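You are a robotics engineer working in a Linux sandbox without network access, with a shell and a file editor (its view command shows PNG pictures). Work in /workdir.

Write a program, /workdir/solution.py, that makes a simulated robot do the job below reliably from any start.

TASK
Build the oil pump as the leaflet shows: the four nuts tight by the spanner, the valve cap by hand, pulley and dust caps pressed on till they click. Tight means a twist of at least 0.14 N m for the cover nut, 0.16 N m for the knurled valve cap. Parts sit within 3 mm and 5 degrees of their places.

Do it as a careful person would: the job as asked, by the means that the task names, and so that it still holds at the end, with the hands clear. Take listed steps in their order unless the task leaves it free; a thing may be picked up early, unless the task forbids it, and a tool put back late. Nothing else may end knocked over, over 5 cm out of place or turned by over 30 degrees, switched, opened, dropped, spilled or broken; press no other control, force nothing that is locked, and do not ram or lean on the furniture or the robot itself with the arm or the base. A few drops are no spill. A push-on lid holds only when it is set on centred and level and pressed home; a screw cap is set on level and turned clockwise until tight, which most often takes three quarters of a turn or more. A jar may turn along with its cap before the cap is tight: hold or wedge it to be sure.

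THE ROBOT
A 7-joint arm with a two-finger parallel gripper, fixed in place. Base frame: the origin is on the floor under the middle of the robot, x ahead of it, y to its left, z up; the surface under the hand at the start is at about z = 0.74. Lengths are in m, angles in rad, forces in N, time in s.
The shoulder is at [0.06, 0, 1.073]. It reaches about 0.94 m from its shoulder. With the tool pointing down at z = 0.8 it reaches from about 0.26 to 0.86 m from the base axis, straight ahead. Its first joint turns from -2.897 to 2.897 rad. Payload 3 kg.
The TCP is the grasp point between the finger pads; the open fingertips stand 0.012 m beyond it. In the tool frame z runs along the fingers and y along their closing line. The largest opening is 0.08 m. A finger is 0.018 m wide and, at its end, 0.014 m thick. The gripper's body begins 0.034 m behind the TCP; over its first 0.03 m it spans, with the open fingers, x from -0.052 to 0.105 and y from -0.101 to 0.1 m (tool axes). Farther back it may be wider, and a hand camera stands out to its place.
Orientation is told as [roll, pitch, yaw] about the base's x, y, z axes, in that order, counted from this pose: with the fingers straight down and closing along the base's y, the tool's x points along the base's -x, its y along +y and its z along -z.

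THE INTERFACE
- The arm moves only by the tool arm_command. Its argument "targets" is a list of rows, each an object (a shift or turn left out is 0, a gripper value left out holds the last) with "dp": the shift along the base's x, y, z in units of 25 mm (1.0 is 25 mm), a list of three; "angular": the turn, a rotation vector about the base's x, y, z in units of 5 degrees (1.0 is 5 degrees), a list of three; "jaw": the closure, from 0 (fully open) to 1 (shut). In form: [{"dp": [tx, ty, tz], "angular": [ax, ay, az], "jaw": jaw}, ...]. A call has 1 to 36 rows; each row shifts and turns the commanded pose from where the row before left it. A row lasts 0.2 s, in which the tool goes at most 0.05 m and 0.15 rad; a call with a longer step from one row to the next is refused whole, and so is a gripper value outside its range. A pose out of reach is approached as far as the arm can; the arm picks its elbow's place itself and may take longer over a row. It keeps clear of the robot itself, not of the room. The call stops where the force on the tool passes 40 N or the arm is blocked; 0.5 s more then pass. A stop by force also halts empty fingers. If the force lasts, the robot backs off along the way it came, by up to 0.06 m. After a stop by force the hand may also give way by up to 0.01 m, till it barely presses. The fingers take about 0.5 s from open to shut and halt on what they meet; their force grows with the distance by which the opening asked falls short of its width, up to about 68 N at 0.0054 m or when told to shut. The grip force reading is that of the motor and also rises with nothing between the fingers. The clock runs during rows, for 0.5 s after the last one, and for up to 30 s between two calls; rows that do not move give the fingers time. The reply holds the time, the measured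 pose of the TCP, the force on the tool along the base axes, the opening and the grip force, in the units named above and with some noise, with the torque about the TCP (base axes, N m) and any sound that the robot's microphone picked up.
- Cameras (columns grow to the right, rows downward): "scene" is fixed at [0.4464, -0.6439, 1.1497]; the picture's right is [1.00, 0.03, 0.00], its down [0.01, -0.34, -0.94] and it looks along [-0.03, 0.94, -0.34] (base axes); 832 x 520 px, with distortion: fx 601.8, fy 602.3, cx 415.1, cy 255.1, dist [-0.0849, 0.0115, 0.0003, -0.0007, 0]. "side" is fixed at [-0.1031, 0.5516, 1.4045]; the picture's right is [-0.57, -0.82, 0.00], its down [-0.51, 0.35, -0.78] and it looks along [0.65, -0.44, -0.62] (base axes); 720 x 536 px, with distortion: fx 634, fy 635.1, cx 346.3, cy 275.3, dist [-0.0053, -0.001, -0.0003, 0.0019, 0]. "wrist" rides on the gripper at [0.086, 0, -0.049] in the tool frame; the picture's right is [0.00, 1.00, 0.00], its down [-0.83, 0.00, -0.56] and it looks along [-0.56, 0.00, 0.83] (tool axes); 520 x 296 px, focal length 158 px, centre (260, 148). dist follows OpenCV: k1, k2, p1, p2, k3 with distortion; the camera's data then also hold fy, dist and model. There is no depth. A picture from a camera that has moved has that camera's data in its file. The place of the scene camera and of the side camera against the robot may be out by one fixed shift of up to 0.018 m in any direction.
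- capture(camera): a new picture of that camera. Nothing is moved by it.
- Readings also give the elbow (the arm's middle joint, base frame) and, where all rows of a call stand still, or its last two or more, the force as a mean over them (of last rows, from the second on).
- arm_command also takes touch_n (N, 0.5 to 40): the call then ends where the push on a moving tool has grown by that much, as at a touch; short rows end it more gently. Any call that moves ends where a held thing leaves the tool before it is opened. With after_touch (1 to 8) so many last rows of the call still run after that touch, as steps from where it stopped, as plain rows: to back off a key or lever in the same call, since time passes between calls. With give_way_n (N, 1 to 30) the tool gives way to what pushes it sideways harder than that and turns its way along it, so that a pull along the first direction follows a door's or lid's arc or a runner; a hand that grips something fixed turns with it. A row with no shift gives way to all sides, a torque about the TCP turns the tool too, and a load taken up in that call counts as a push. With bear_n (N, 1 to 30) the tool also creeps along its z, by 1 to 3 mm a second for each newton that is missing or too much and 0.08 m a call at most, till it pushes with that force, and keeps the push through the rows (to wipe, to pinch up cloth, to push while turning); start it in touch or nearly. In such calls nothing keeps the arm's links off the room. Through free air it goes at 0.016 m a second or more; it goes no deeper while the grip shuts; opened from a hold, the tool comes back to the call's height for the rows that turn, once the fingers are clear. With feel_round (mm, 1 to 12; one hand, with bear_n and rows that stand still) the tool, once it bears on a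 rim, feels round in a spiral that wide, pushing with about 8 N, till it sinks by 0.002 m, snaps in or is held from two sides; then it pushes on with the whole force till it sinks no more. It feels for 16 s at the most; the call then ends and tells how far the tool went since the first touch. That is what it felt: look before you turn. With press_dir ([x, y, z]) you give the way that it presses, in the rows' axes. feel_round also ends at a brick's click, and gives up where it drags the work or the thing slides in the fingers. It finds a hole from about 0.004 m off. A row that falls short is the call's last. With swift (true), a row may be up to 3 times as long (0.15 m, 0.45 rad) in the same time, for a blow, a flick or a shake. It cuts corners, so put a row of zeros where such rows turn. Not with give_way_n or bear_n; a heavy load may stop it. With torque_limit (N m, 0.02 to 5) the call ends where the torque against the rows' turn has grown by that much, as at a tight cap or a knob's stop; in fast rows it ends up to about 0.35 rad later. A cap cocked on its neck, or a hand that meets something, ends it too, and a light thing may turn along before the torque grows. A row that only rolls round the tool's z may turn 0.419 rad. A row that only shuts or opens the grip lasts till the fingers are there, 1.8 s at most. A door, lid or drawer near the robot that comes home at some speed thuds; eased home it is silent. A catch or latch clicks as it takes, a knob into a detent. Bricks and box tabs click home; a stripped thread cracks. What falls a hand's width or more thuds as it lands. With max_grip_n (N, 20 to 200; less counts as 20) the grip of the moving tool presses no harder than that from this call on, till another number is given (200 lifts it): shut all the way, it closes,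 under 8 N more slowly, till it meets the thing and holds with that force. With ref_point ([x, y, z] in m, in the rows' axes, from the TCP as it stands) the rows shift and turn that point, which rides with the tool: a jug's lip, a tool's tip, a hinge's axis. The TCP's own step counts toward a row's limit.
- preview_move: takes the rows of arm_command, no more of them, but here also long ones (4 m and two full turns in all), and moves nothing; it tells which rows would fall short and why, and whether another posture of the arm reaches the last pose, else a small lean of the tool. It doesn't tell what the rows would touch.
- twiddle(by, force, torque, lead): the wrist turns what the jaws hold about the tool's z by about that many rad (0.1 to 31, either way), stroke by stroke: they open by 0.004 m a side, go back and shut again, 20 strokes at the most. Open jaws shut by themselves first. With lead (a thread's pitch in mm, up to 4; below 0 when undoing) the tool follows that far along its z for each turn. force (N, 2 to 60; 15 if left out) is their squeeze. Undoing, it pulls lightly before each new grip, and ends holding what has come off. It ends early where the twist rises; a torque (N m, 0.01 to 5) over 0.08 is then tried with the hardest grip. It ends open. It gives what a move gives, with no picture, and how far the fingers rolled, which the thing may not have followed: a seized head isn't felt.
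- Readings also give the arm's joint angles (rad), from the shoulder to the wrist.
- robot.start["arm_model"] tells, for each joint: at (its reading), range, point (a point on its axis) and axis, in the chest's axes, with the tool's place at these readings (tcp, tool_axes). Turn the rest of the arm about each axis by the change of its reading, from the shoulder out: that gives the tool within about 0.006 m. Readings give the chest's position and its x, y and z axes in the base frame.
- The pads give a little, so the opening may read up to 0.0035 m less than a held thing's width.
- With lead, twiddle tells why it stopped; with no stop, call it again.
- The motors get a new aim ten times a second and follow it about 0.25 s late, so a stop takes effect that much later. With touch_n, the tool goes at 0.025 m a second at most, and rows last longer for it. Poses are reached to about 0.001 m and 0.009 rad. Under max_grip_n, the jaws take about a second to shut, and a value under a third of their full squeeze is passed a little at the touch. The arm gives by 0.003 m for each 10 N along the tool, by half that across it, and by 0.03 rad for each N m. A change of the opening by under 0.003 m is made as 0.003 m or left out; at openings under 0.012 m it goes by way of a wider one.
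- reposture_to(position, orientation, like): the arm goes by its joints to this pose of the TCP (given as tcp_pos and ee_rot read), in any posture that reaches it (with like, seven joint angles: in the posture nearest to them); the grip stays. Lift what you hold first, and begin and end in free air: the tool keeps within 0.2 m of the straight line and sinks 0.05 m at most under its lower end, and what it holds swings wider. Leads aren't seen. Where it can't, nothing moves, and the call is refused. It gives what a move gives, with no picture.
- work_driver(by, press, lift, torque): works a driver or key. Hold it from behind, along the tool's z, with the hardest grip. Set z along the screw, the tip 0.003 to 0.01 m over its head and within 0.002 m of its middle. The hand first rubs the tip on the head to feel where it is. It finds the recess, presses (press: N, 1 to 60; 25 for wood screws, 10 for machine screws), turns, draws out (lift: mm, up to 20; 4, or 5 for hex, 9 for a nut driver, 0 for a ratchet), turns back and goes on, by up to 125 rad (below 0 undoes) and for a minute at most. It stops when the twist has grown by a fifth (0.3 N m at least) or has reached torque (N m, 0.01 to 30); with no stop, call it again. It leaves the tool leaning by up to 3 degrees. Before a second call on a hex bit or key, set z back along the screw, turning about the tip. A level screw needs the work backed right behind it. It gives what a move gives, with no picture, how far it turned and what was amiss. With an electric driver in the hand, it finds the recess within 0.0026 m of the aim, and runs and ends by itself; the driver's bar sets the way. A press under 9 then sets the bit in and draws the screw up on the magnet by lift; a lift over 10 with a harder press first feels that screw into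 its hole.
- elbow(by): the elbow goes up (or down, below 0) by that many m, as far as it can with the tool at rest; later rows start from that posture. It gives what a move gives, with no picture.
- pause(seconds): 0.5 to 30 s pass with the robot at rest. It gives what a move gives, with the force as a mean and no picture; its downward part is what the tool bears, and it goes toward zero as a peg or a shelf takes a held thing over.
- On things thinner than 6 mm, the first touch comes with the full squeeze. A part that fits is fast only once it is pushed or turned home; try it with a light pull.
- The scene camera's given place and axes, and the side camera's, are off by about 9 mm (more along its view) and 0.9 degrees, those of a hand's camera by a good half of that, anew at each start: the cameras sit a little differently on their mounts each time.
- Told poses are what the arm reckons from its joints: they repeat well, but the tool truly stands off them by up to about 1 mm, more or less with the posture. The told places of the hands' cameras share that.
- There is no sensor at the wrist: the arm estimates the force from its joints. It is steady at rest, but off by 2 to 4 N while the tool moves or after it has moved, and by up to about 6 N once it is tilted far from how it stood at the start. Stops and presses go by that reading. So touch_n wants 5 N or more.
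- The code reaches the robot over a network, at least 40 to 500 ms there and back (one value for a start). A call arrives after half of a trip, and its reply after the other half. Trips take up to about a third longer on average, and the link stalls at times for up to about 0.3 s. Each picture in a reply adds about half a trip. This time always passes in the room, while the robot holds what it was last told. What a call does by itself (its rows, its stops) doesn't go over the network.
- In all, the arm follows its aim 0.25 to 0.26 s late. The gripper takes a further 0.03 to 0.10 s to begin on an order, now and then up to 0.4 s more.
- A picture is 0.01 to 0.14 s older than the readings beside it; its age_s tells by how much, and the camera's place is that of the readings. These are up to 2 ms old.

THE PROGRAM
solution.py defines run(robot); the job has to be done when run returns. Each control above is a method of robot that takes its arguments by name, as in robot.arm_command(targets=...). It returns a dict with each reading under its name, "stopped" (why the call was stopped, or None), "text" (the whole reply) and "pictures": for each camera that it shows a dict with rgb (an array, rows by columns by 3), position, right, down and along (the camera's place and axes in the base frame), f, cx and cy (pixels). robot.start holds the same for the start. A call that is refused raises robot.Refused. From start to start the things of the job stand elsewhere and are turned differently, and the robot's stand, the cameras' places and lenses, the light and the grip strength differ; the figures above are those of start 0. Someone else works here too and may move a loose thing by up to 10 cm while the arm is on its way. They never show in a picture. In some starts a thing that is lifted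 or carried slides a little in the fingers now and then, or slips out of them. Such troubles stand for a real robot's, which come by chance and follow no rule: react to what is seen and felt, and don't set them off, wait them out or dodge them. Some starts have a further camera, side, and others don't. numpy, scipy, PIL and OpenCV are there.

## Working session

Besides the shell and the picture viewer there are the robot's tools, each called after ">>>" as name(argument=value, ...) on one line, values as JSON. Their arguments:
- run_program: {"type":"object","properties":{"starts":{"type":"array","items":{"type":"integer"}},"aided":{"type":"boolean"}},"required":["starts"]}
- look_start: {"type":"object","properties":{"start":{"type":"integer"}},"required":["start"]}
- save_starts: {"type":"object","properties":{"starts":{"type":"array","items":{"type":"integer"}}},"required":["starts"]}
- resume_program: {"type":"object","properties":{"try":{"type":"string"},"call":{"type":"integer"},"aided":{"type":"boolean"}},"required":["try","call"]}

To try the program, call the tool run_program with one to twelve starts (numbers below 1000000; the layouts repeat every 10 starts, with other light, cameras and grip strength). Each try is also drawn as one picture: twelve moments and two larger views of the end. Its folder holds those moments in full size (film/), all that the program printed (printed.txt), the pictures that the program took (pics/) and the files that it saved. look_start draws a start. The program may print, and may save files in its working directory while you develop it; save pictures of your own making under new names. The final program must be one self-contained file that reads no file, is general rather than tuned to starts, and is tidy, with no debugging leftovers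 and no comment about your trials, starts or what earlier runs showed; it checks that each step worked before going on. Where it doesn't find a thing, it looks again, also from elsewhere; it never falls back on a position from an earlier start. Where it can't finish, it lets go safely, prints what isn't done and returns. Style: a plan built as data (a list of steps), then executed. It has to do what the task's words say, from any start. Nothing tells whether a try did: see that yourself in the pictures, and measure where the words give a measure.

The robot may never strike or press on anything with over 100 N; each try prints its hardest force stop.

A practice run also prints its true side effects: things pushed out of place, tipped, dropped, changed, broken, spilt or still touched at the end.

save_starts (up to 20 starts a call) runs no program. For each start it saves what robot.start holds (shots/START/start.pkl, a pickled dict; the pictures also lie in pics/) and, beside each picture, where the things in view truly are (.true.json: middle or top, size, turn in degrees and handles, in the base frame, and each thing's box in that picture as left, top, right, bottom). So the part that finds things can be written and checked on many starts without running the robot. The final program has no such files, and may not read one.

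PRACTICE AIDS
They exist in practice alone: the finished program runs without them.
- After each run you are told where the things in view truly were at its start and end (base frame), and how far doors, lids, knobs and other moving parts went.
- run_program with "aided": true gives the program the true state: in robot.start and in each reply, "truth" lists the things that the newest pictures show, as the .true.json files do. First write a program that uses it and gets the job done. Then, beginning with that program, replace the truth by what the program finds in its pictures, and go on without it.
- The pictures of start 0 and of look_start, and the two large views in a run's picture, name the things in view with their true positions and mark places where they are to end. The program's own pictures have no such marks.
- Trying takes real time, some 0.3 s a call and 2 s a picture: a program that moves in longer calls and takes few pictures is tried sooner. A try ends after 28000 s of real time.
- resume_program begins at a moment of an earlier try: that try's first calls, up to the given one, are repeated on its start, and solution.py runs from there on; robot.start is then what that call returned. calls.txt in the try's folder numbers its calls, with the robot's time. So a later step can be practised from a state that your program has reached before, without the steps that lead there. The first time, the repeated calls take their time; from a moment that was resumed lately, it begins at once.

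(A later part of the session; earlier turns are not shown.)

```bash
cd /workdir; cat src/e_bench.py src/f_grips.py
```

```text
# ---------------------------------------------------------------- what is where

HAND_BODY = np.vstack([
    grid(span(-18, 18, 6), span(-101, 101, 6), [34]),
    grid([-24, 24], span(-101, 101, 8), [55]), grid([-31, 31], span(-101, 101, 12), [90]),
    grid(span(26, 52, 7), span(-30, 30, 7), [46, 100]), grid(span(-107, -64, 7), span(-24, 24, 7), [36, 70]),
    ring(50, 130)[:, :3], ring(60, 250)[:, :3]])


def hand_points(width):
    """Points on the outside of the hand, with the fingers that far apart."""
    levels = [(-12, 0, 14.5), (-6, 0, 14.5), (0, 0, 14.5), (5.5, 0, 15.5), (11, 10, 19.5), (16, 13, 23), (21, 11, 26),
              (28, 11, 26)]
    return np.vstack([HAND_BODY] + [grid(span(-9, 9, 4.5), side * (width / 2 + span(inner, outer, 5)), [z])
                                    for z, inner, outer in levels for side in (-1, 1)])


def nearest_views(views, thing, count, others=()):
    seeing = [view for view in sorted(views, key=lambda view: apart(view.camera, thing.pose))[:3 * count]
              if view.sees(thing.middle[None], others)[0]]
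    return seeing[:count] or views[:1]


def leeway(thing, up=0.0):
    """How far a thing may have shifted and turned on what it rests on."""
    return (2, 2, 2, 0.15, 0.15, 0.15) if thing.askew else (2, 2, up, 0, 0, 0.1 if thing.shape.period else 0)


def refit(views, thing, others, up=0.0, spins=1):
    """Fits a thing anew, also as turned by parts of a tooth or corner, and sets it upright if it barely leans."""
    guesses = [Thing(thing.shape, thing.pose @ frame(yaw=k * thing.shape.period / spins))
               for k in range(spins if 0 < thing.shape.period < 2 else 1)]
    seen = best_fit(views, guesses, leeway(thing, up), others)
    thing.pose, thing.score = seen.pose, seen.score
    if tilt_of(thing.pose) * max(thing.shape.radius, thing.shape.height / 2) < 1.2:
        thing.pose = frame(*thing.middle - [0, 0, thing.shape.height / 2], yaw_of(thing.pose))
    return thing


class Bench:
    """The pump, the furniture round it, the parts that lie about and the parts that are built in."""

    def __init__(self, pump):
        self.pump = pump
        self.fixed, self.loose, self.built = [pump], [], []

    def besides(self, *things):
        return [other for other in self.fixed + self.loose + self.built if other not in things]

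    def on_pump(self, x=0.0, y=0.0, z=0.0, degrees=0.0):
        return self.pump.pose @ frame(x, y, z, rad(degrees))

    def room(self, poses, points, *ignored):
        """For each pose, the least gap between the points that it carries and the things."""
        carried = np.array([carry(pose, points) for pose in poses], np.float32)
        return gaps(carried, self.besides(*ignored)).min(1)

    def floor(self, pose):
        """The height of whatever fixed thing is under a place."""
        heights = BENCH + np.arange(0.5, 50)
        solid = gaps(np.c_[np.tile(pose[:2, 3], (len(heights), 1)), heights], self.fixed) < 0
        return np.ceil(heights[solid].max()) if solid.any() else BENCH

    def effort(self, poses, points, *ignored):
        """For each pose of the hand, how tight and awkward it is."""
        effort = np.array([strain(pose) for pose in poses])
        possible = np.flatnonzero(effort < np.inf)
        for first in range(0, len(possible), 200):
            part = possible[first:first + 200]
            room = self.room([poses[k] for k in part], points, *ignored)
            effort[part] += np.where(room > 0.3, 6 / np.maximum(room, 0.3), np.inf)
        return effort

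    def easiest(self, poses, tolls, points, *ignored):
        """The least sum of effort and toll among the poses, and the number of that pose."""
        bounds = np.array([strain(pose) for pose in poses]) + tolls
        order, totals = np.argsort(bounds), np.full(len(poses), np.inf)
        for first in range(0, len(poses), 100):
            part = order[first:first + 100]
            if bounds[part[0]] < totals.min():
                totals[part] = self.effort([poses[k] for k in part], points, *ignored) + np.take(tolls, part)
        return totals.min(), totals.argmin()

    def free_spots(self, thing):
        """Places on the bare bench with room all round, each with a toll for being tight or far."""
        spots = carry(self.pump.pose, grid(span(-150, 210, 24), span(-175, 160, 24), [0]))
        gap = np.min([other.gap(spots + [0, 0, max(other.pose[2, 3] - BENCH, 0) + 1]) for other in self.besides(thing)], 0)
        gap -= min(thing.shape.radius, 30)
        tolls = np.maximum(38 - gap, 0) / 5 + np.linalg.norm(spots - thing.pose[:3, 3], axis=1) / 100
        return [(toll, frame(*spot)) for toll, spot in zip(tolls[gap > 12], spots[gap > 12])]

    def find_furniture(self, views):
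        chart = Map(views, self.on_pump(15), 410, 260, 3.0, margin=220)
        poses = [frame(z=BENCH, yaw=rad(degrees)) for degrees in range(-25, 26)]
        for shape in (WIDE_BOARD, NARROW_BOARD, LEAFLET):
            thing = fit(views, chart.search(shape, poses, 1)[0], (5, 5, 0, 0, 0, 0.05))
            if thing.score < 0.4:
                raise Trouble(f'the {shape.name} is not to be seen')
            if shape is LEAFLET:
                thing.pose = thing.pose @ turned(x=-LEAFLET_LEAN)
            self.fixed.append(thing)

    def stand(self, thing):
        """Sets an upright thing at the height of what is under it, if it is near that height."""
        floor = self.floor(thing.pose)
        heights = [floor, floor + thing.shape.perch] if floor == BENCH + BOARD_TOP else [floor]
        height = min(heights, key=lambda z: abs(z - thing.pose[2, 3]))
        thing.askew = tilt_of(thing.pose) > 0.001 or abs(height - thing.pose[2, 3]) > 4.5
        if not thing.askew:
            thing.pose = at_height(thing.pose, height)

    def doubtful(self, views, things):
        """Those of the things that the views ought to show in their places, but do not."""
        found = []
        for thing in things:
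            others = self.besides(thing)
            showing = [view for view in views if view.shows(thing, others)]
            if showing and judge(showing, thing, others) < 0.4:
                found.append(thing)
        return found

    def overlaps(self, thing):
        core = (carry(thing.pose, thing.shape.rims) * 2 + thing.middle) / 3
        return gaps(np.vstack([core, thing.middle]), [self.pump] + self.loose + self.built).min() < -0.5

    def guesses(self, views, patch, heights, shapes, askew):
        """Likely poses of the shapes in a patch, upright or else lying or leaning anyhow."""
        charts, found = {step: Map(views, *patch, step, 55 * step) for step in (1, 2, 3)}, []
        for shape in shapes:
            tilts = (0, 10, 22, 36) if shape.flat else (0, 25, 50, 70, 90, 105)[:6 - shape.even]
            for tilt in tilts if askew else [0]:
                chart = charts[1 + shape.flat + (tilt > 0 and (shape.flat or shape.height > 45))]
                for height in {*heights, BOARD_TOP + shape.perch}:
                    found += chart.search(shape, stances(shape, BENCH + height, chart.step, rad(tilt)), 6)
        return found

    def take_stock(self, views, centre, half_x, half_y, wanted):
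        """Adds those of the wanted parts that are in a part of the bench, the plainly upright ones first."""
        wanted = list(wanted)
        x, y = half_x / np.ceil(half_x / 135), half_y / np.ceil(half_y / 135)
        patches = [((centre @ frame(a, b), x, y), (0, PLATE_TOP, BOARD_TOP))
                   for a in np.arange(x - half_x, half_x, 2 * x) for b in np.arange(y - half_y, half_y, 2 * y)]
        for askew, least in ((False, 0.75), (True, 0.5)):
            if askew and apart(centre, self.pump.pose) < half_x + 100:
                patches.append(((self.on_pump(15, -10), 95, 60), PUMP_LEVELS))
            shapes, found = list(dict.fromkeys(wanted)), []
            guesses = [thing for patch in patches for thing in self.guesses(views, *patch, shapes, askew)]
            for thing in sorted(guesses, key=lambda thing: -thing.score):
                if thing.score > 0.1 and sum(other.shape is thing.shape for other in found) < 30 * askew + 3 * wanted.count(thing.shape) + 5:
                    self.stand(thing)
                    if (askew or not thing.askew) and not self.overlaps(thing):
                        found.append(refit(nearest_views(views, thing, 5, [self.pump]), thing, self.besides()))
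            for thing in sorted(found, key=lambda thing: 0.1 * thing.askew - thing.score - 0.1 * np.log(thing.shape.radius)):
                if thing.shape in wanted and thing.score > least and not self.overlaps(thing):
                    wanted.remove(thing.shape)
                    self.stand(thing)
                    self.loose.append(thing)


# ---------------------------------------------------------------- how things are held

ANY_TURN, ACROSS = range(0, 360, 15), range(0, 360, 180)


@dataclass(frozen=True)
class Grip:
    lows: tuple                 # how far over the thing's foot the fingertips may end
    top: float                  # where its sides end
    width: float
    force: float = 60.0
    turns: range = ANY_TURN     # the turns of the hand against the thing that give a sound hold, in degrees
    spare: float = 6.0          # how much wider the fingers open
    shifts: tuple = (0,)        # how far from its middle it may be held

    @property
    def opening(self):
        return self.width + self.spare

    def sound(self):
        """Grasps fit for building, each with a toll. A grasp is the hand's pose in the thing's frame."""
        return [(1.25 * k + abs(shift) / 12, frame(shift, 0, low + 12 * np.cos(tilt) + 9 * abs(np.sin(tilt))) @ turned(y=tilt))
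                for tilt in rad([0, 12, -12, 22, -22, 30, -30]) for k, low in enumerate(self.lows) for shift in self.shifts]

    def rough(self):
        """Grasps that will do for a short way: near the top, slanted, with the pads' edges."""
        return [((x / 4.5) ** 2 + max(self.top / 2, 6) / depth + abs(shift) / 12,
                 frame(shift, 0, max(self.top - depth / 2, min(depth, self.top) / 2 + 0.6)) @ turned(y=tilt)
                 @ frame(x, 0, 12 - min(depth, self.top) / 2))
                for tilt in rad(np.arange(-80, 81, 10)) for depth in (5, 8, 14) for x in (0, -3.5, 3.5, -6.5, 6.5)
                for shift in self.shifts]


PLATE = dict(turns=ACROSS, spare=10, shifts=(0, -15, 15))
GRIPS = {
    BUSH: Grip((10, 12.5), 18, 18), DOWEL: Grip((27, 29.5), 42, 8),
    LONG_GEAR: Grip((60, 62.5), 78, 12, 200), SHORT_GEAR: Grip((35, 37.5), 46, 12, 200),
    CHAMBER: Grip((4, 6.5), 20, 58, 200, **PLATE), GASKET: Grip((-1, 0.6), 2, 58, 20, **PLATE),
    COVER: Grip((2, 4.5), 12, 58, 200, **PLATE), NUT: Grip((2.4, 4.9), 11, 13, 40, range(30, 390, 60), 7),
    PISTON: Grip((9,), 16, 12, 40), SPRING: Grip((15, 17.5), 23, 12, 20), VALVE_CAP: Grip((3, 5.5), 17, 26.8, 200),
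    SEAL: Grip((4,), 10, 22, 30), PULLEY: Grip((2.5, 5), 16, 44, 200, spare=8), DUST_CAP: Grip((2.5, 5), 14.5, 18, 30),
    SPANNER: Grip((-2, 0.6), 6, 13.6, 200, range(1), 10)}


def stance(shape, grasp):
    """How a thing so held can be stood on a level top: upright, or leaning too little to fall over."""
    points, axis = hand_points(GRIPS[shape].opening), np.cross(grasp[:3, 2], [0, 0, 1]) / np.sin(tilt_of(grasp) + 1e-9)
    for lean in [0] if shape.flat else span(0, 0.6 * np.arctan(2 * shape.solids[0][4] / shape.height), 0.07):
        pose = shape.resting(turned(*lean * axis))
        lack = max(0.35 - carry(pose @ grasp, points)[:, 2].min(), 0)
        if tilt_of(pose @ grasp) < rad(55) and lack <= 5 * shape.flat:
            return frame(z=lack) @ pose
    return None


def rough_grasp(bench, thing):
    """The best grasp by which a thing in a corner or on its side can be stood up, which may swap its ends."""
    shape, grip, options = thing.shape, GRIPS[thing.shape], []
    ends = [thing.pose]
    if shape.even and tilt_of(thing.pose) > 0.9:
        ends.append(thing.pose @ frame(z=shape.height) @ turned(y=np.pi))
    for toll, grasp in grip.rough():
        stood = stance(shape, grasp)
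        for pose in ends if stood is not None else ():
            turns = ACROSS if shape.flat else np.arange(0, 360, 7.5)
            if tilt_of(pose) > 0.5 and not shape.flat:
                turns = np.degrees(np.arctan2(pose[2, 1], pose[2, 0])) + np.array([0, 180, 15, -15, 165, 195])
            options += [(toll + 8 * tilt_of(stood) + min(abs(wrap(a - np.array(grip.turns), 360)).min() / 20, 2) ** 2,
                         pose, frame(yaw=rad(a)) @ grasp) for a in turns]
    total, best = bench.easiest([pose @ grasp for _, pose, grasp in options], [toll for toll, _, _ in options],
                                hand_points(grip.opening), thing)
    if total > 24:
        return None
    _, thing.pose, grasp = options[best]
    return grasp


def any_grasp(bench, thing):
    """The best grasp, with its opening, that just gets hold of a thing, however it turns between the fingers."""
    shape, options = thing.shape, {}
    skin = carry(thing.pose, np.vstack([ring(r, z, x, y)[:, :3] for x, y, z0, z1, _, r, _ in shape.solids
                                        for z in span(z0, z1, 3)]))
    pads = [(x, depth) for x in (0, -3.5, 3.5, -6.5, 6.5) for depth in (2.5, 5)]
    for z, yaw, tilt, (x, depth) in product({2.5, shape.height - 2.5, min(shape.height / 2, 23)},
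                                            rad(np.arange(0, 360, 10)), rad(np.arange(-50, 51, 10)), pads):
        hand = frame(*carry(thing.pose, [0, 0, z]), yaw) @ turned(y=tilt) @ frame(x, 0, 12 - depth)
        points = carry(inverse(hand), skin)
        across = points[(abs(points[:, 0]) < 10) & (points[:, 2] > -13), 1]
        slant = np.arcsin(min(abs(hand[:3, 1] @ thing.pose[:3, 2]), 1))
        toll = (x / 4.5) ** 2 + 3 / depth + 4 * np.sin(2 * slant) ** 2 + abs(z - shape.height / 2) / 5
        if np.ptp(across) < 70:
            options.setdefault(2 * np.ceil(np.ptp(across) / 2) + 4, []).append((hand @ frame(0, (across.min() + across.max()) / 2), toll))
    choices = [(*bench.easiest(*zip(*group), hand_points(opening), thing), opening) for opening, group in options.items()]
    total, best, opening = min(choices)
    if total == np.inf:
        raise Trouble(f'there is no room to take the {shape.name}')
    return inverse(thing.pose) @ options[opening][best][0], opening


def sound_grasp(bench, thing, step, goal):
    """The grasp that suits both ends of a step best and the thing's pose at the far end, or None."""
    grip, least, best = GRIPS[thing.shape], 14.0, None
    points = hand_points(grip.opening)
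    for toll, grasp in grip.sound() if tilt_of(thing.pose) < 0.1 else ():
        if toll + 2 * (tilt_of(grasp) / rad(24)) ** 2 + 1.2 > least:
            continue
        picks = bench.effort([thing.pose @ frame(yaw=rad(a)) @ grasp for a in grip.turns], points, thing)
        places = bench.effort([goal @ frame(yaw=rad(b)) @ grasp for b in ANY_TURN], points, thing)
        places = np.max([np.roll(places, k) for k in range(step.twist // 15 + 1)], axis=0)
        for a, pick in zip(grip.turns, picks):
            for b, place in zip(ANY_TURN, places):
                if (b - a) % step.period == 0 and pick < 6.5 and toll + pick + place < least:
                    least, best = toll + pick + place, (frame(yaw=rad(a)) @ grasp, goal @ frame(yaw=rad(b - a)))
    return best


@dataclass(frozen=True)
class Step:
    name: str
    action: callable
    shape: Shape = None
    place: tuple = (0, 0)
    seat: float = 0.0           # the height of the part's foot when it is home,
    entry: float = 0.0          # where it first meets the pump,
    release: float = 0.0        # and where the fingers let it go
    period: int = 15            # the turn in degrees after which it fits again
    twist: int = 0              # how far it is turned before the fingers first open
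```

```bash
cd /workdir; cat src/g_hand.py
```

```text
# ---------------------------------------------------------------- looking, taking and letting go

class Worker:
    """Finds things and handles them."""

    def __init__(self, robot, plan):
        self.robot, self.arm, self.eye = robot, Arm(robot), Eye()
        self.plan = plan
        self.bench = None
        self.held, self.hold = None, None   # the thing in the hand and its pose in the hand's frame
        self.opening = 0.0                  # how wide the fingers were before they took it

    def look(self):
        picture = self.robot.capture(camera='wrist')['pictures']['wrist']
        return View(self.eye, picture, self.arm.pose, self.arm.width)

    def outline(self, width):
        """Points on the hand and on what it holds."""
        return np.vstack([hand_points(width)] + ([carry(self.hold, self.held.shape.rims)] if self.held else []))

    def free_heights(self, poses, width):
        """For each pose, the least height from its own up at which the hand and its load are well clear."""
        heights, points = np.array([pose[2, 3] for pose in poses]), self.outline(width)
        tight = np.arange(len(poses) if self.bench else 0)
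        while len(tight) and heights[tight].max() < BENCH + 350:
            tight = tight[self.bench.room([at_height(poses[k], heights[k] - 10) for k in tight], points) < 8]
            heights[tight] += 6
        return heights

    def clear_of_things(self, pose):
        return at_height(pose, self.free_heights([pose], self.arm.width)[0])

    def move(self, goal, width=None):
        """Goes to a pose over whatever is in the way; a load is carried gently, and no higher than it has to be."""
        arm = self.arm
        if width is not None:
            arm.go(self.clear_of_things(arm.aim))
        path, ends = [arm.aim] + between(arm.aim, goal, 20, 0.12), [arm.aim[2, 3], goal[2, 3]]
        heights = self.free_heights([at_height(pose, min(ends)) for pose in path], width or arm.width)
        heights[[0, -1]] = np.maximum(heights[[0, -1]], ends)
        if self.held:
            heights = maximum_filter1d(heights, 3)
            heights = np.minimum(np.maximum.accumulate(heights), np.maximum.accumulate(heights[::-1])[::-1])
            path = [at_height(pose, height) for pose, height in zip(path, heights)]
        else:
            path = [at_height(pose, heights.max()) for pose in (arm.aim, goal)]
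        up, down = path[0][2, 3] > ends[0] + 1, path[-1][2, 3] > ends[1] + 1
        if not arm.go(*path[:1] * 2 * int(up), *path[1:-1], *path[-1:] * 2 * int(down), goal,
                      width=width, step=25 if self.held else 45, rest=1):
            raise Trouble(f'the arm was stopped on its way: {arm.stopped}')

    def look_from(self, pose):
        self.move(self.clear_of_things(within_reach(pose)))
        return self.look()

    def look_at(self, place, height, back, aside=0.0):
        """A view of a place from a height over the bench, with the camera on the robot's side."""
        return self.look_from(frame(*place[:2, 3], height, bearing(place)) @ frame(back, aside))

    def spot_pump(self, view, centre, half, step):
        pump = Map([view], centre, half, half, step).search(PUMP, stances(PUMP, BENCH, step), 1)[0]
        return fit([view], pump, (10, 10, 10, 0, 0, 0.1))

    def find_pump(self):
        """Looks round from high up till the pump shows, then from close by to be sure."""
        for radius in (390, 520):
            for degrees in (20, 55, -15, 90, -50, -85):
                view = self.look_from(frame(*SHOULDER[:2], BENCH + 320, rad(degrees)) @ frame(radius))
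                pump = self.spot_pump(view, view.hand @ frame(70), 300, 3.0)
                if pump.score > 0.4:
                    view = self.look_from(at_height(pump.pose, BENCH + 135) @ frame(0, 20, 0, np.pi / 2))
                    pump = self.spot_pump(view, pump.pose, 40, 1.5)
                    if pump.score > 0.47:
                        return Thing(PUMP, at_height(pump.pose, BENCH))
        raise Trouble('the pump is not to be seen')

    def calibrate(self, pump):
        """Finds where the camera sits on the hand, by looking at the pump from several sides."""
        views = []
        for degrees in (90, 65, 20, 115, 170, 220, 265):
            pose = pump.pose @ frame(0, 0, 125, rad(degrees)) @ frame(25)
            if abs(wrist(pose)) < rad(160):
                views.append(self.look_from(pose))
                fit(views, pump, (5, 5, 0, 0, 0, 0.05), reaches=(8, 6, 4, 3, 2) if len(views) == 1 else (4, 3, 2),
                    mount_leeway=(6, 6, 6, 0.01, 0.01, 0.01))
        balance(views, pump)
        return views

    def survey(self, centre, half_x, half_y, spacing=140):
        """Views that cover a patch of the bench."""
        columns = span(spacing / 2 - half_x, half_x - spacing / 2, spacing)
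        return [self.look_from(at_height(centre, BENCH + 125) @ frame(x, y, 0, np.pi / 2))
                for k, y in enumerate(span(half_y - 40, 100 - half_y, 100)) for x in columns[::(-1) ** k]]

    def look_round(self, step):
        """Finds the pump, the furniture and the parts."""
        self.bench = None
        pump = self.find_pump()
        close = self.calibrate(pump)
        views = self.survey(pump.pose @ frame(*AREA[:2]), *AREA[2:])
        fit(close + nearest_views(views, pump, 4), pump, (5, 5, 0, 0, 0, 0.05), reaches=(4, 3, 2, 1.5, 1.5),
            mount_leeway=(6, 6, 6, 0.02, 0.02, 0.02))
        if pump.score < 0.6:
            raise Trouble('the camera could not be set on the pump')
        self.bench = Bench(pump)
        self.bench.find_furniture(views)
        self.bench.take_stock(close + views, self.bench.on_pump(*AREA[:2]), *AREA[2:], self.missing())

    def missing(self):
        """The parts whose places are not known."""
        parts = [step.shape for step in self.plan if step.shape]
        for thing in self.bench.loose + self.bench.built + [self.held] * bool(self.held):
            parts.remove(thing.shape)
        return parts

    def search(self, pose, half_x=130, half_y=130, spacing=90):
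        """Looks for the missing parts round a place."""
        centre = frame(*pose[:2, 3], BENCH, yaw_of(self.bench.pump.pose))
        views = self.survey(centre, half_x, half_y, spacing)
        for thing in self.bench.doubtful(views, self.bench.loose):
            self.bench.loose.remove(thing)
        self.bench.take_stock(views, centre, half_x, half_y, self.missing())

    def visit(self, thing):
        """Fresh views of a loose thing; none, after a search for it, if it has left its place."""
        height, place = thing.top + max(45, 2 * thing.shape.radius - 50), frame(*thing.middle)
        spots = [(50, 45), (50, -45), (70, 0)] if thing.askew else [(70, 0)]
        views = [self.look_at(place, height, *spot) for spot in spots]
        if refit(views, thing, self.bench.besides(thing), spins=4).score > (0.45 if thing.askew else 0.55):
            self.bench.stand(thing)
            return views
        print(f'the {thing.shape.name} has left its place')
        self.bench.loose.remove(thing)
        self.search(place)
        return []

    def unchanged(self, view, *ignored):
        """Whether the loose things in a view are still in their places; any doubt is looked into."""
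        things = [thing for thing in self.bench.loose if thing not in ignored]
        return all(self.visit(thing) for thing in self.bench.doubtful([view], things))

    def find(self, shape):
        """A loose thing of that kind and fresh views of it."""
        for _ in range(4):
            if not any(thing.shape is shape for thing in self.bench.loose):
                self.search(self.bench.on_pump(*AREA[:2]), *AREA[2:], 140)
            things = [thing for thing in self.bench.loose if thing.shape is shape]
            if not things:
                break
            thing = min(things, key=lambda thing: apart(thing.pose, self.bench.pump.pose))
            self.arm.straighten()
            views = self.visit(thing)
            if views and self.unchanged(views[-1], thing):
                return thing, views
        raise Trouble(f'no {shape.name} is to be seen')

    def take(self, thing, views, grasp, opening=None):
        """Takes a thing up, after a last look from just above it. With an opening given, any hold will do."""
        arm, grip = self.arm, GRIPS[thing.shape]
        self.opening = opening or grip.opening
        least, most = (5, opening) if opening else (grip.width - 3.2, grip.width + 2.2)
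        over = frame(z=self.depth(thing, thing.pose @ grasp) + 4)
        hover = frame(z=14) @ over @ thing.pose @ grasp
        self.move(hover, self.opening)
        last = self.look()
        if not self.unchanged(last):
            raise Trouble('things have been moved')
        if arm.pose is not last.hand:
            self.move(hover)
        refit(views + [last], thing, self.bench.besides(thing))
        goal = thing.pose @ grasp
        arm.settle(over @ goal, 0.5)
        arm.go(frame(z=-2 * (thing.shape is GASKET)) @ goal, step=4, touch_n=7, rest=1)
        if arm.height > goal[2, 3] + 1.5:
            raise Trouble(f'the fingers met something on their way to the {thing.shape.name}')
        hold = inverse(grasp)
        hold[[0, 2], 3] = (inverse(arm.pose) @ thing.pose)[[0, 2], 3]
        arm.go(width=0, max_grip_n=grip.force, rest=1, loaded=True)
        if not least < arm.width < most:
            arm.go(width=self.opening)
            raise Trouble(f'the fingers did not close well on the {thing.shape.name}')
        self.bench.loose.remove(thing)
        self.held, self.hold, arm.least_width = thing, hold, least - 0.3
        arm.rise(16, loaded=True)

    @staticmethod
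    def depth(thing, hand):
        """How far the fingertips reach down past the thing's top."""
        return max(thing.top - carry(hand, [(-9, 0, -12), (9, 0, -12)])[:, 2].min(), 0)

    def set_down(self, goal):
        """Leaves the held thing at a pose."""
        self.move(frame(z=12) @ goal @ inverse(self.hold))
        self.check_hold()
        self.arm.go(frame(z=0.3) @ goal @ inverse(self.hold), step=2, touch_n=6, rest=1)
        thing = self.let_go()
        self.bench.loose.append(thing)
        return thing

    def put_down(self, stood=None):
        """Leaves the held thing on a free spot of the bench: upright, or as given but turned to be taken again."""
        thing, grasp = self.held, inverse(self.hold)
        thing.pose = self.arm.pose @ self.hold
        stood = stance(thing.shape, grasp) if stood is None else stood
        stood = thing.shape.resting(self.hold) if stood is None else stood
        lying = tilt_of(stood) > 1
        tolls, goals = zip(*[(toll, spot @ frame(yaw=rad(a)) @ stood) for toll, spot in self.bench.free_spots(thing) for a in ANY_TURN])
        tolls = np.add(tolls, [abs(wrist(goal @ grasp) - wrist(self.arm.pose)) / 4 for goal in goals])
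        if lying or thing.shape is SPANNER:
            again = [frame(*goal[:2, 3], BENCH + 9, np.arctan2(*goal[1::-1, 2 if lying else 0]))
                     @ turned(y=rad(50) * lying) @ frame(z=12) for goal in goals]
            tolls += np.minimum(self.bench.effort(again, hand_points(self.opening)), 20)
        points = np.vstack([hand_points(self.opening), carry(self.hold, thing.shape.rims)])
        total, best = self.bench.easiest([frame(z=2) @ goal @ grasp for goal in goals], tolls, points)
        if total == np.inf:
            raise Trouble(f'there is no room to put the {thing.shape.name} down')
        self.set_down(goals[best])
        thing.askew = lying
        thing.pose = goals[best] if lying else frame(*thing.pose[:2, 3], BENCH, yaw_of(thing.pose))

    def set_free(self, thing, views):
        """Moves a thing that is hemmed in or lies askew to where it can be taken properly."""
        grasp = rough_grasp(self.bench, thing)
        if grasp is not None:
            self.take(thing, views, grasp)
            return self.put_down()
        self.take(thing, views, *any_grasp(self.bench, thing))
        lies = thing.shape.resting(frame(*-thing.pose[:3, 3]) @ thing.pose)
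        lack = 0.35 - carry(lies @ inverse(self.hold), hand_points(self.opening))[:, 2].min()
        return self.put_down(frame(z=max(lack, 0.7)) @ lies)

    def check_hold(self):
        """Looks at how a plate or the spanner sits in the fingers, and takes note if it has slid."""
        view, shape = self.look(), self.held.shape
        guesses = [Thing(shape, view.hand @ frame(x, 0, z) @ turned(y=pitch) @ self.hold)
                   for x in range(-8, 9, 2) for z in (0, -3) for pitch in rad(np.arange(-10, 11, 2))]
        seen = best_fit([view], guesses, (2, 0.3, 2, 0.01, 0.05, 0.01), axes=view.hand)
        slide = np.linalg.norm(seen.middle - Thing(shape, view.hand @ self.hold).middle)
        if seen.score > 0.6 and (shape is SPANNER or shape.flat and slide > 1.2):
            self.hold = inverse(view.hand) @ seen.pose
        return seen

    def release(self):
        """Notes that the hand no longer holds its thing, and where that was."""
        thing, self.held, self.arm.least_width = self.held, None, -np.inf
        thing.pose = self.arm.pose @ self.hold
        return thing

    def let_go(self):
        """Opens the fingers where they are and lifts them clear."""
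        thing = self.release()
        self.arm.go(width=self.opening, rest=1)
        self.arm.rise(self.depth(thing, self.arm.pose) + 8)
        return thing
```

```bash
cd /workdir; cat src/h_job.py src/i_plan.py
```

```text
# ---------------------------------------------------------------- building

NUT_PITCH, CAP_PITCH = 1.25, 1.5
NUT_TORQUE, CAP_TORQUE = 0.7, 0.5   # N m as the arm reads them, its own friction included
JAW_HEIGHT = 80.0


def jaw_path(lead=0.0):
    """Poses of the open jaw against a nut: one tip lands just past a corner, then the jaw swings on."""
    tip = [frame(x, y, 0, rad(degrees)) @ frame(-10.4, -6.75) for x, y, degrees in (
        (-12, 8.2, -14), (lead - 2.8, 8.2, -14), (lead - 2.8, 5.5, -14), (lead - 2.8, 5.5, -1), (0.5, 5.8, -1))]
    return tip + [frame(-1)]


class Builder(Worker):
    """Carries out the steps of the plan. Each can be begun again after a trouble."""

    def __init__(self, robot, plan):
        super().__init__(robot, plan)
        self.astray = None          # a part that has left the fingers and has not been seen since
        self.spanner_rest = None

    def built_at(self, step, shape):
        place = self.bench.on_pump(*step.place)
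        return next((thing for thing in self.bench.built if thing.shape is shape and apart(thing.pose, place) < 5), None)

    def goal_of(self, step):
        """Where a part is let go; the second gear is turned so that its teeth fall between the first's."""
        goal = self.bench.on_pump(*step.place, step.release)
        if step.shape is SHORT_GEAR:
            mate = next(thing for thing in self.bench.built if thing.shape is LONG_GEAR)
            goal = goal @ frame(yaw=rad(15) - yaw_of(inverse(goal) @ mate.pose))
        return goal

    def hemmed_in(self):
        """The loose parts that will be out of the hand's reach once the pump has grown."""
        later, found = Bench(self.bench.pump), []
        later.fixed = self.bench.fixed
        for step in self.plan:
            if step.seat:
                found += [thing for thing in self.bench.loose if thing.shape is step.shape and thing not in found
                          and apart(thing.pose, later.pump.pose) < 130
                          and not sound_grasp(later, thing, step, later.on_pump(*step.place, step.release))]
                later.built.append(Thing(step.shape, later.on_pump(*step.place, step.seat)))
        return found

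    def clear_pump(self, step):
        for _ in range(8):
            things = self.hemmed_in()
            if not things:
                return
            views = self.visit(things[0])
            if views:
                self.set_free(things[0], views)

    def fetch(self, step, goal):
        """Takes up the step's part by a grasp that suits a goal; returns the goal as it is to be turned."""
        for _ in range(4):
            thing, views = self.find(step.shape)
            choice = sound_grasp(self.bench, thing, step, goal)
            if choice:
                self.take(thing, views, choice[0])
                return choice[1]
            self.set_free(thing, views)
        raise Trouble(f'there is no good hold on the {step.shape.name}')

    def bring(self, step):
        """Fetches the step's part and holds it just over its place; returns the hand's pose for letting go."""
        goal, over = self.fetch(step, self.goal_of(step)), frame(z=step.entry - step.release + 4)
        self.move(frame(z=8) @ over @ goal @ inverse(self.hold))
        self.check_hold()
        self.arm.settle(over @ goal @ inverse(self.hold))
        return goal @ inverse(self.hold)

    def lower(self, goal, slack=1.5, step=2.5):
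        """Lowers the hand to a goal, feeling round for the hole wherever the part catches."""
        arm, depth = self.arm, goal[2, 3]
        for _ in range(5):
            if arm.go(goal, step=step, touch_n=6, loaded=True) or arm.height < depth + slack:
                return True
            caught = arm.height
            arm.bear(8, rest=3, feel_round=2)
            if arm.height < depth + slack or arm.height > caught - 1:
                break
            goal = at_height(arm.aim, depth)
        return arm.height < depth + slack

    def mesh(self, goal):
        """Turns a gear that sits on the other's teeth to and fro till it drops."""
        for degrees in (5, -10, 15, -20, 25, -30):
            self.arm.go(frame(z=1) @ self.arm.aim, frame(z=1) @ self.arm.aim @ frame(yaw=rad(degrees)), loaded=True)
            if self.arm.go(at_height(self.arm.aim, goal[2, 3]), step=2.5, touch_n=6, loaded=True):
                break
            if self.arm.height < goal[2, 3] + 1.5:
                break
        return self.arm.height < goal[2, 3] + 1.5

    def seated(self, step, thing):
        """Looks twice at a step's place. Tells whether the part is in its seat, or else fits it where it has stuck."""
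        seat, others = self.bench.on_pump(*step.place, step.seat), self.bench.besides(thing)
        height = max(seat[2, 3] + thing.shape.height, BENCH + step.entry) + 40
        views = [self.look_at(seat, height, back) for back in (86, 25)]
        thing.pose, thing.askew = frame(*seat[:3, 3], yaw_of(thing.pose)), False
        refit(views, thing, others, up=2, spins=4)
        if thing.score > 0.45 and np.linalg.norm(thing.pose[:3, 3] - seat[:3, 3]) < 2.5:
            thing.pose[:3, 3] = seat[:3, 3]
            return True
        thing.askew = True
        guesses = [Thing(thing.shape, frame(*seat[:2, 3], BENCH + z, yaw_of(thing.pose))) for z in span(step.seat, step.entry, 2)]
        seen = best_fit(views, guesses, leeway(thing), others)
        thing.pose, thing.score = seen.pose, seen.score
        return False

    def leave_in_place(self, step):
        self.astray = self.let_go()
        if not self.seated(step, self.astray):
            raise Trouble(f'the {step.shape.name} is not in its place')
        self.bench.built.append(self.astray)
        self.astray = None

    def set_in(self, step):
        if self.built_at(step, step.shape):
            return
        goal = self.bring(step)
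        if not self.lower(goal) and not (step.shape is SHORT_GEAR and self.mesh(goal)):
            raise Trouble(f'the {step.shape.name} does not go in')
        self.leave_in_place(step)

    def press_on(self, step):
        if self.built_at(step, step.shape):
            return
        goal = self.bring(step)
        self.lower(goal, slack=step.entry - step.release - 3, step=1.5)
        for force in (10, 15, 20, 25, 30):
            if not self.clicked():
                self.arm.bear(force)
        if not self.clicked():
            raise Trouble(f'the {step.shape.name} did not click')
        self.leave_in_place(step)

    def clicked(self):
        return any('snap' in sound or 'click' in sound for sound in self.arm.sounds)

    def start_thread(self, step, pitch):
        """Sets a part on its thread, gives it a first short turn and tries it with a light pull."""
        arm, goal, angle = self.arm, self.bring(step), rad(step.twist)
        drop = pitch * angle / (2 * np.pi)
        for feel in (0, 2, 3):
            arm.go(frame(z=-3) @ goal, step=1.2, touch_n=6, loaded=True)
            if feel or arm.height > goal[2, 3] + 2.5:
                arm.bear(8, rest=3, feel_round=feel or 2)
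            axis = frame(*(arm.pose @ self.hold)[:3, 3])
            arm.go(axis @ frame(z=-drop, yaw=-angle) @ inverse(axis) @ arm.pose, loaded=True)
            on = arm.pose
            if not arm.go(frame(z=6) @ on, step=1, touch_n=6, loaded=True) and arm.height < on[2, 3] + 2:
                arm.go(on, loaded=True)
                thing = self.let_go()
                thing.pose = frame(*self.bench.on_pump(*step.place, step.release - drop)[:3, 3], yaw_of(thing.pose))
                self.bench.built.append(thing)
                return thing
            arm.settle(frame(z=step.entry - step.release + 4) @ goal)
        raise Trouble(f'the {step.shape.name} does not take the thread')

    def window(self, axis, thing):
        """The widest range of turns, from high to low, in which the open hand has room on an upright axis."""
        middle = bearing(axis) + np.pi / 4
        yaws = middle + rad(np.arange(150, -151, -3))
        free = self.bench.room([frame(*axis[:3, 3], yaw) for yaw in yaws], hand_points(GRIPS[thing.shape].opening), thing) > 1.8
        ends = np.flatnonzero(np.diff(np.r_[0, free, 0])).reshape(-1, 2)
        if not len(ends):
            raise Trouble('the fingers have no room to turn')
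        first, last = max(ends, key=lambda run: min(run[1] - run[0], 80) - abs(run.mean() - 50) / 100)
        return yaws[first], yaws[last - 1]

    def wind(self, thing, heights, depth, pitch, period, force, **options):
        """Turns a part clockwise stroke by stroke down to a depth; tells whether it was stopped before."""
        arm, grip = self.arm, GRIPS[thing.shape]
        axes = [frame(*thing.pose[:2, 3], BENCH + height) for height in heights]
        windows = [(*self.window(frame(z=-pitch / 2) @ axis, thing), axis) for axis in axes]
        high, low, axis = max(windows, key=lambda window: (window[0] - window[1]) // rad(70))
        yaw, lead = yaw_of(thing.pose) + np.pi / 2, pitch / (2 * np.pi)
        for stroke in range(60):
            start = high - (high - yaw) % period
            sweep = np.clip((thing.pose[2, 3] - BENCH - depth) / lead, 0, min(start - low, np.pi))
            pose = frame(*axis[:3, 3], start)
            if stroke == 0:
                self.move(frame(z=22) @ pose, grip.opening)
                arm.settle(frame(z=10) @ pose, 0.5)
                arm.go(pose, step=4, touch_n=7)
            else:
                arm.go(pose, width=grip.opening, turn=0.4)
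            if arm.stopped:
                raise Trouble(f'the fingers met something at the {thing.shape.name}')
            arm.go(width=0, max_grip_n=force, loaded=True)
            if arm.width < grip.width - 3.2:
                self.bench.built.remove(thing)
                self.astray = thing
                raise Trouble(f'the {thing.shape.name} is not on its thread')
            arm.go(pose @ frame(z=-lead * sweep, yaw=-sweep), loaded=True, **options)
            yaw = yaw_of(arm.pose) if arm.stopped else start - sweep
            thing.pose = frame(*thing.pose[:3, 3] - [0, 0, lead * ((start - yaw + 0.1) % (2 * np.pi) - 0.1)], yaw - np.pi / 2)
            if arm.stopped or thing.pose[2, 3] < BENCH + depth + 0.005:
                break
        stopped = arm.stopped
        arm.go(width=grip.opening, rest=1)
        arm.rise(20)
        return bool(stopped)

    def run_down(self, step):
        """Runs a nut down its stud by hand, short of the cover."""
        nut = self.built_at(step, NUT) or self.start_thread(step, NUT_PITCH)
        self.wind(nut, (89.5, 93.8), step.seat, NUT_PITCH, rad(60), 20, turn=0.4)
        if not self.seated(step, nut):
            raise Trouble('the nut has not gone down')

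    def screw_cap(self, step):
        """Turns the valve cap by hand till it is tight."""
        cap = self.built_at(step, VALVE_CAP) or self.start_thread(step, CAP_PITCH)
        tight = self.wind(cap, (63.0,), step.seat - CAP_PITCH, CAP_PITCH, 1e-6, 200, turn=0.12, torque_limit=CAP_TORQUE)
        if not tight or cap.pose[2, 3] > BENCH + step.seat + CAP_PITCH / 4 or not self.seated(step, cap):
            raise Trouble('the valve cap did not come tight')

    def take_spanner(self, step=None):
        if self.spanner_rest is None:
            self.spanner_rest = self.find(SPANNER)[0].pose.copy()
        if not self.held:
            self.fetch(Step('take the spanner', None, SPANNER, period=360), self.spanner_rest)

    def with_jaw(self, jaw):
        """The hand's pose that puts the spanner's open jaw at a pose."""
        return jaw @ inverse(JAW) @ inverse(self.hold)

    def sight_nut(self, nut):
        """Looks past the spanner at how a nut is turned."""
        view = self.look_at(nut.pose, nut.pose[2, 3] + 55, 75, 35)
        guesses = [Thing(NUT, nut.pose @ frame(yaw=rad(degrees))) for degrees in range(0, 60, 10)]
        seen = best_fit([view], guesses, (0.5, 0.5, 0.5, 0, 0, 0.2), self.bench.besides(nut))
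        if seen.score > 0.5:
            nut.pose = frame(*nut.pose[:3, 3], yaw_of(seen.pose))
        return seen

    def choose_corner(self, nut):
        """The corner of a nut from which the spanner can go on and turn farthest, and how far."""
        points, best = self.outline(self.arm.width), (0, None, 0)
        x, y, _ = carry(inverse(self.hold @ JAW), points).T
        points = points[(x < 9) | (np.hypot(x, y) > 15)]
        sweeps = rad(np.arange(0, 271, 6))
        for k in range(6):
            corner = frame(*nut.pose[:2, 3], BENCH + JAW_HEIGHT, yaw_of(nut.pose) + rad(30 + 60 * k))
            on = self.bench.effort([self.with_jaw(corner @ pose) for pose in jaw_path()], points, nut)
            round_ = [self.bench.effort([self.with_jaw(corner @ frame(yaw=-sweep) @ frame(back)) for sweep in sweeps], points, nut)
                      for back in (-1, -16)]
            free = np.cumprod(np.maximum(*round_) < 4).sum()
            if on.max() < 4 and free > best[0]:
                best = free, corner, sweeps[free - 1]
        if best[0] < 6:
            raise Trouble('the spanner has no room at the nut')
        return best[1:]

    def twist_on(self, nut):
        """The torque with which a nut holds against the clockwise turn."""
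        lever = (self.arm.pose[:3, 3] - nut.pose[:3, 3]) / 1000
        return self.arm.torque[2] + np.cross(lever, self.arm.force)[2]

    def fit_spanner(self, nut, lead):
        """Slides the open jaw onto a nut; returns where it sits and how far it can turn."""
        self.sight_nut(nut)
        corner, room = self.choose_corner(nut)
        first, *path = [corner @ pose for pose in jaw_path(lead)]
        self.move(frame(z=20) @ self.with_jaw(first))
        self.check_hold()
        if abs(self.hold[0, 3]) > 16 or tilt_of(self.hold) > rad(15):
            raise Trouble('the spanner has slid too far in the fingers')
        self.arm.settle(self.with_jaw(first), 0.8)
        for jaw in path:
            self.arm.go(self.with_jaw(jaw), step=2.5, turn=0.04, rest=2, loaded=True)
            if np.linalg.norm(self.arm.force) > 9:
                self.arm.go(self.with_jaw(first), step=3, loaded=True)
                self.arm.rise(20)
                return corner, 0
        return corner, room

    def tighten(self, step):
        arm, nut = self.arm, self.built_at(step, NUT)
        leads = [0.0, 0.5, -0.5]
        self.take_spanner()
        for _ in range(14):
            corner, room = self.fit_spanner(nut, leads[0])
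            if not room:
                leads.append(leads.pop(0))
                continue
            twists = [0.0, 0.0]
            for sweep in np.arange(rad(6), room + 0.01, rad(6)):
                arm.go(self.with_jaw(corner @ frame(yaw=-sweep) @ frame(-1)), turn=0.06, rest=2, loaded=True)
                twists.append(self.twist_on(nut))
                if np.mean(twists[-3:]) > NUT_TORQUE:
                    break
            eased = corner @ frame(yaw=rad(5) - sweep)
            nut.pose = frame(*nut.pose[:3, 3], yaw_of(eased) - rad(30))
            arm.go(self.with_jaw(eased @ frame(-1)), turn=0.05, loaded=True)
            arm.go(self.with_jaw(eased @ frame(-16)), step=3)
            arm.rise(20)
            if np.mean(twists[-3:]) > NUT_TORQUE:
                return
        raise Trouble('the nut does not come tight')

    def return_spanner(self, step=None):
        self.take_spanner()
        spanner = self.set_down(self.spanner_rest)
        spanner.pose, spanner.askew = self.spanner_rest.copy(), False
        if not self.visit(spanner):
            raise Trouble('the spanner is not in its place')

    def recover(self, step):
        """Gets the hand empty and clear after a trouble, and looks for what it has lost."""
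        if self.held and self.arm.width < self.arm.least_width:
            self.astray = self.release()
        if self.held:
            return self.return_spanner() if self.held.shape is SPANNER else self.put_down()
        self.arm.rise(25)
        thing, self.astray = self.astray, None
        if thing is None:
            return None
        place = thing.pose
        if thing.shape is step.shape and step.seat and apart(place, self.bench.on_pump(*step.place)) < 20:
            if self.seated(step, thing) and (step.action is Builder.set_in or self.clicked()):
                return self.bench.built.append(thing)
            if thing.score > 0.7:
                thing.askew = True
                return self.bench.loose.append(thing)
        return self.search(place)

    def stand_clear(self):
        """Leaves whatever is in the hand on the bench and lifts the hand away."""
        for _ in range(2):
            try:
                if self.held and self.arm.width >= self.arm.least_width:
                    self.return_spanner() if self.held.shape is SPANNER else self.put_down()
            except (Trouble, self.robot.Refused) as trouble:
                print(trouble)
        self.arm.least_width = -np.inf
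        self.arm.go(at_height(self.arm.aim, BENCH + 220), within_reach(at_height(self.arm.aim, BENCH + 220)))


# ---------------------------------------------------------------- the plan

PLAN = [
    Step('look round', Builder.look_round),
    Step('move parts out of the corners of the pump', Builder.clear_pump),
    *[Step('set in a bush', Builder.set_in, BUSH, (x, 0), 22, 40, 31) for x in (-15, 15)],
    *[Step('set in a dowel', Builder.set_in, DOWEL, (x, 0), 28, 40, 28) for x in (-42, 42)],
    Step('set on the chamber', Builder.set_in, CHAMBER, (0, 0), 40, 83, 40, period=180),
    Step('set in the long gear', Builder.set_in, LONG_GEAR, (-15, 0), 27, 62, 27),
    Step('set in the short gear', Builder.set_in, SHORT_GEAR, (15, 0), 27, 62, 27, period=30),
    Step('lay on the gasket', Builder.set_in, GASKET, (0, 0), 60, 105, 64.5, period=180),
    Step('set on the cover', Builder.set_in, COVER, (0, 0), 62, 105, 62, period=360),
    *[Step('run down a nut', Builder.run_down, NUT, stud, 74.3, 83, 81.2, twist=45) for stud in STUDS],
    Step('take the spanner', Builder.take_spanner, SPANNER),
    *[Step('tighten a nut', Builder.tighten, place=stud) for stud in STUDS],
    Step('put the spanner back', Builder.return_spanner),
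    Step('set in the piston', Builder.set_in, PISTON, VALVE, 20, 53, 45.5),
    Step('set in the spring', Builder.set_in, SPRING, VALVE, 36, 53, 40),
    Step('screw on the valve cap', Builder.screw_cap, VALVE_CAP, VALVE, 46, 59, 50.5, twist=45),
    Step('set in the shaft seal', Builder.set_in, SEAL, (-15, 0), 78, 105, 80),
    Step('press on the pulley', Builder.press_on, PULLEY, (-15, 0), 90, 105, 90),
    *[Step('press on a dust cap', Builder.press_on, DUST_CAP, port, 29, 38, 29) for port in PORTS],
]
TRIES = 4


def carry_out(builder, step):
    """Tries a step till it is done, and tells whether it is."""
    builder.arm.sounds.clear()
    for attempt in range(TRIES):
        try:
            if attempt:
                builder.recover(step)
            step.action(builder, step)
            return True
        except (Trouble, builder.robot.Refused) as trouble:
            print(f'{step.name}: {trouble}')
    return False


def run(robot):
    builder = Builder(robot, PLAN)
    for number, step in enumerate(PLAN):
        if not carry_out(builder, step):
            print('not done:', ', '.join(step.name for step in PLAN[number:][:1]))
            break
    else:
        print('the pump is built')
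    builder.stand_clear()
```

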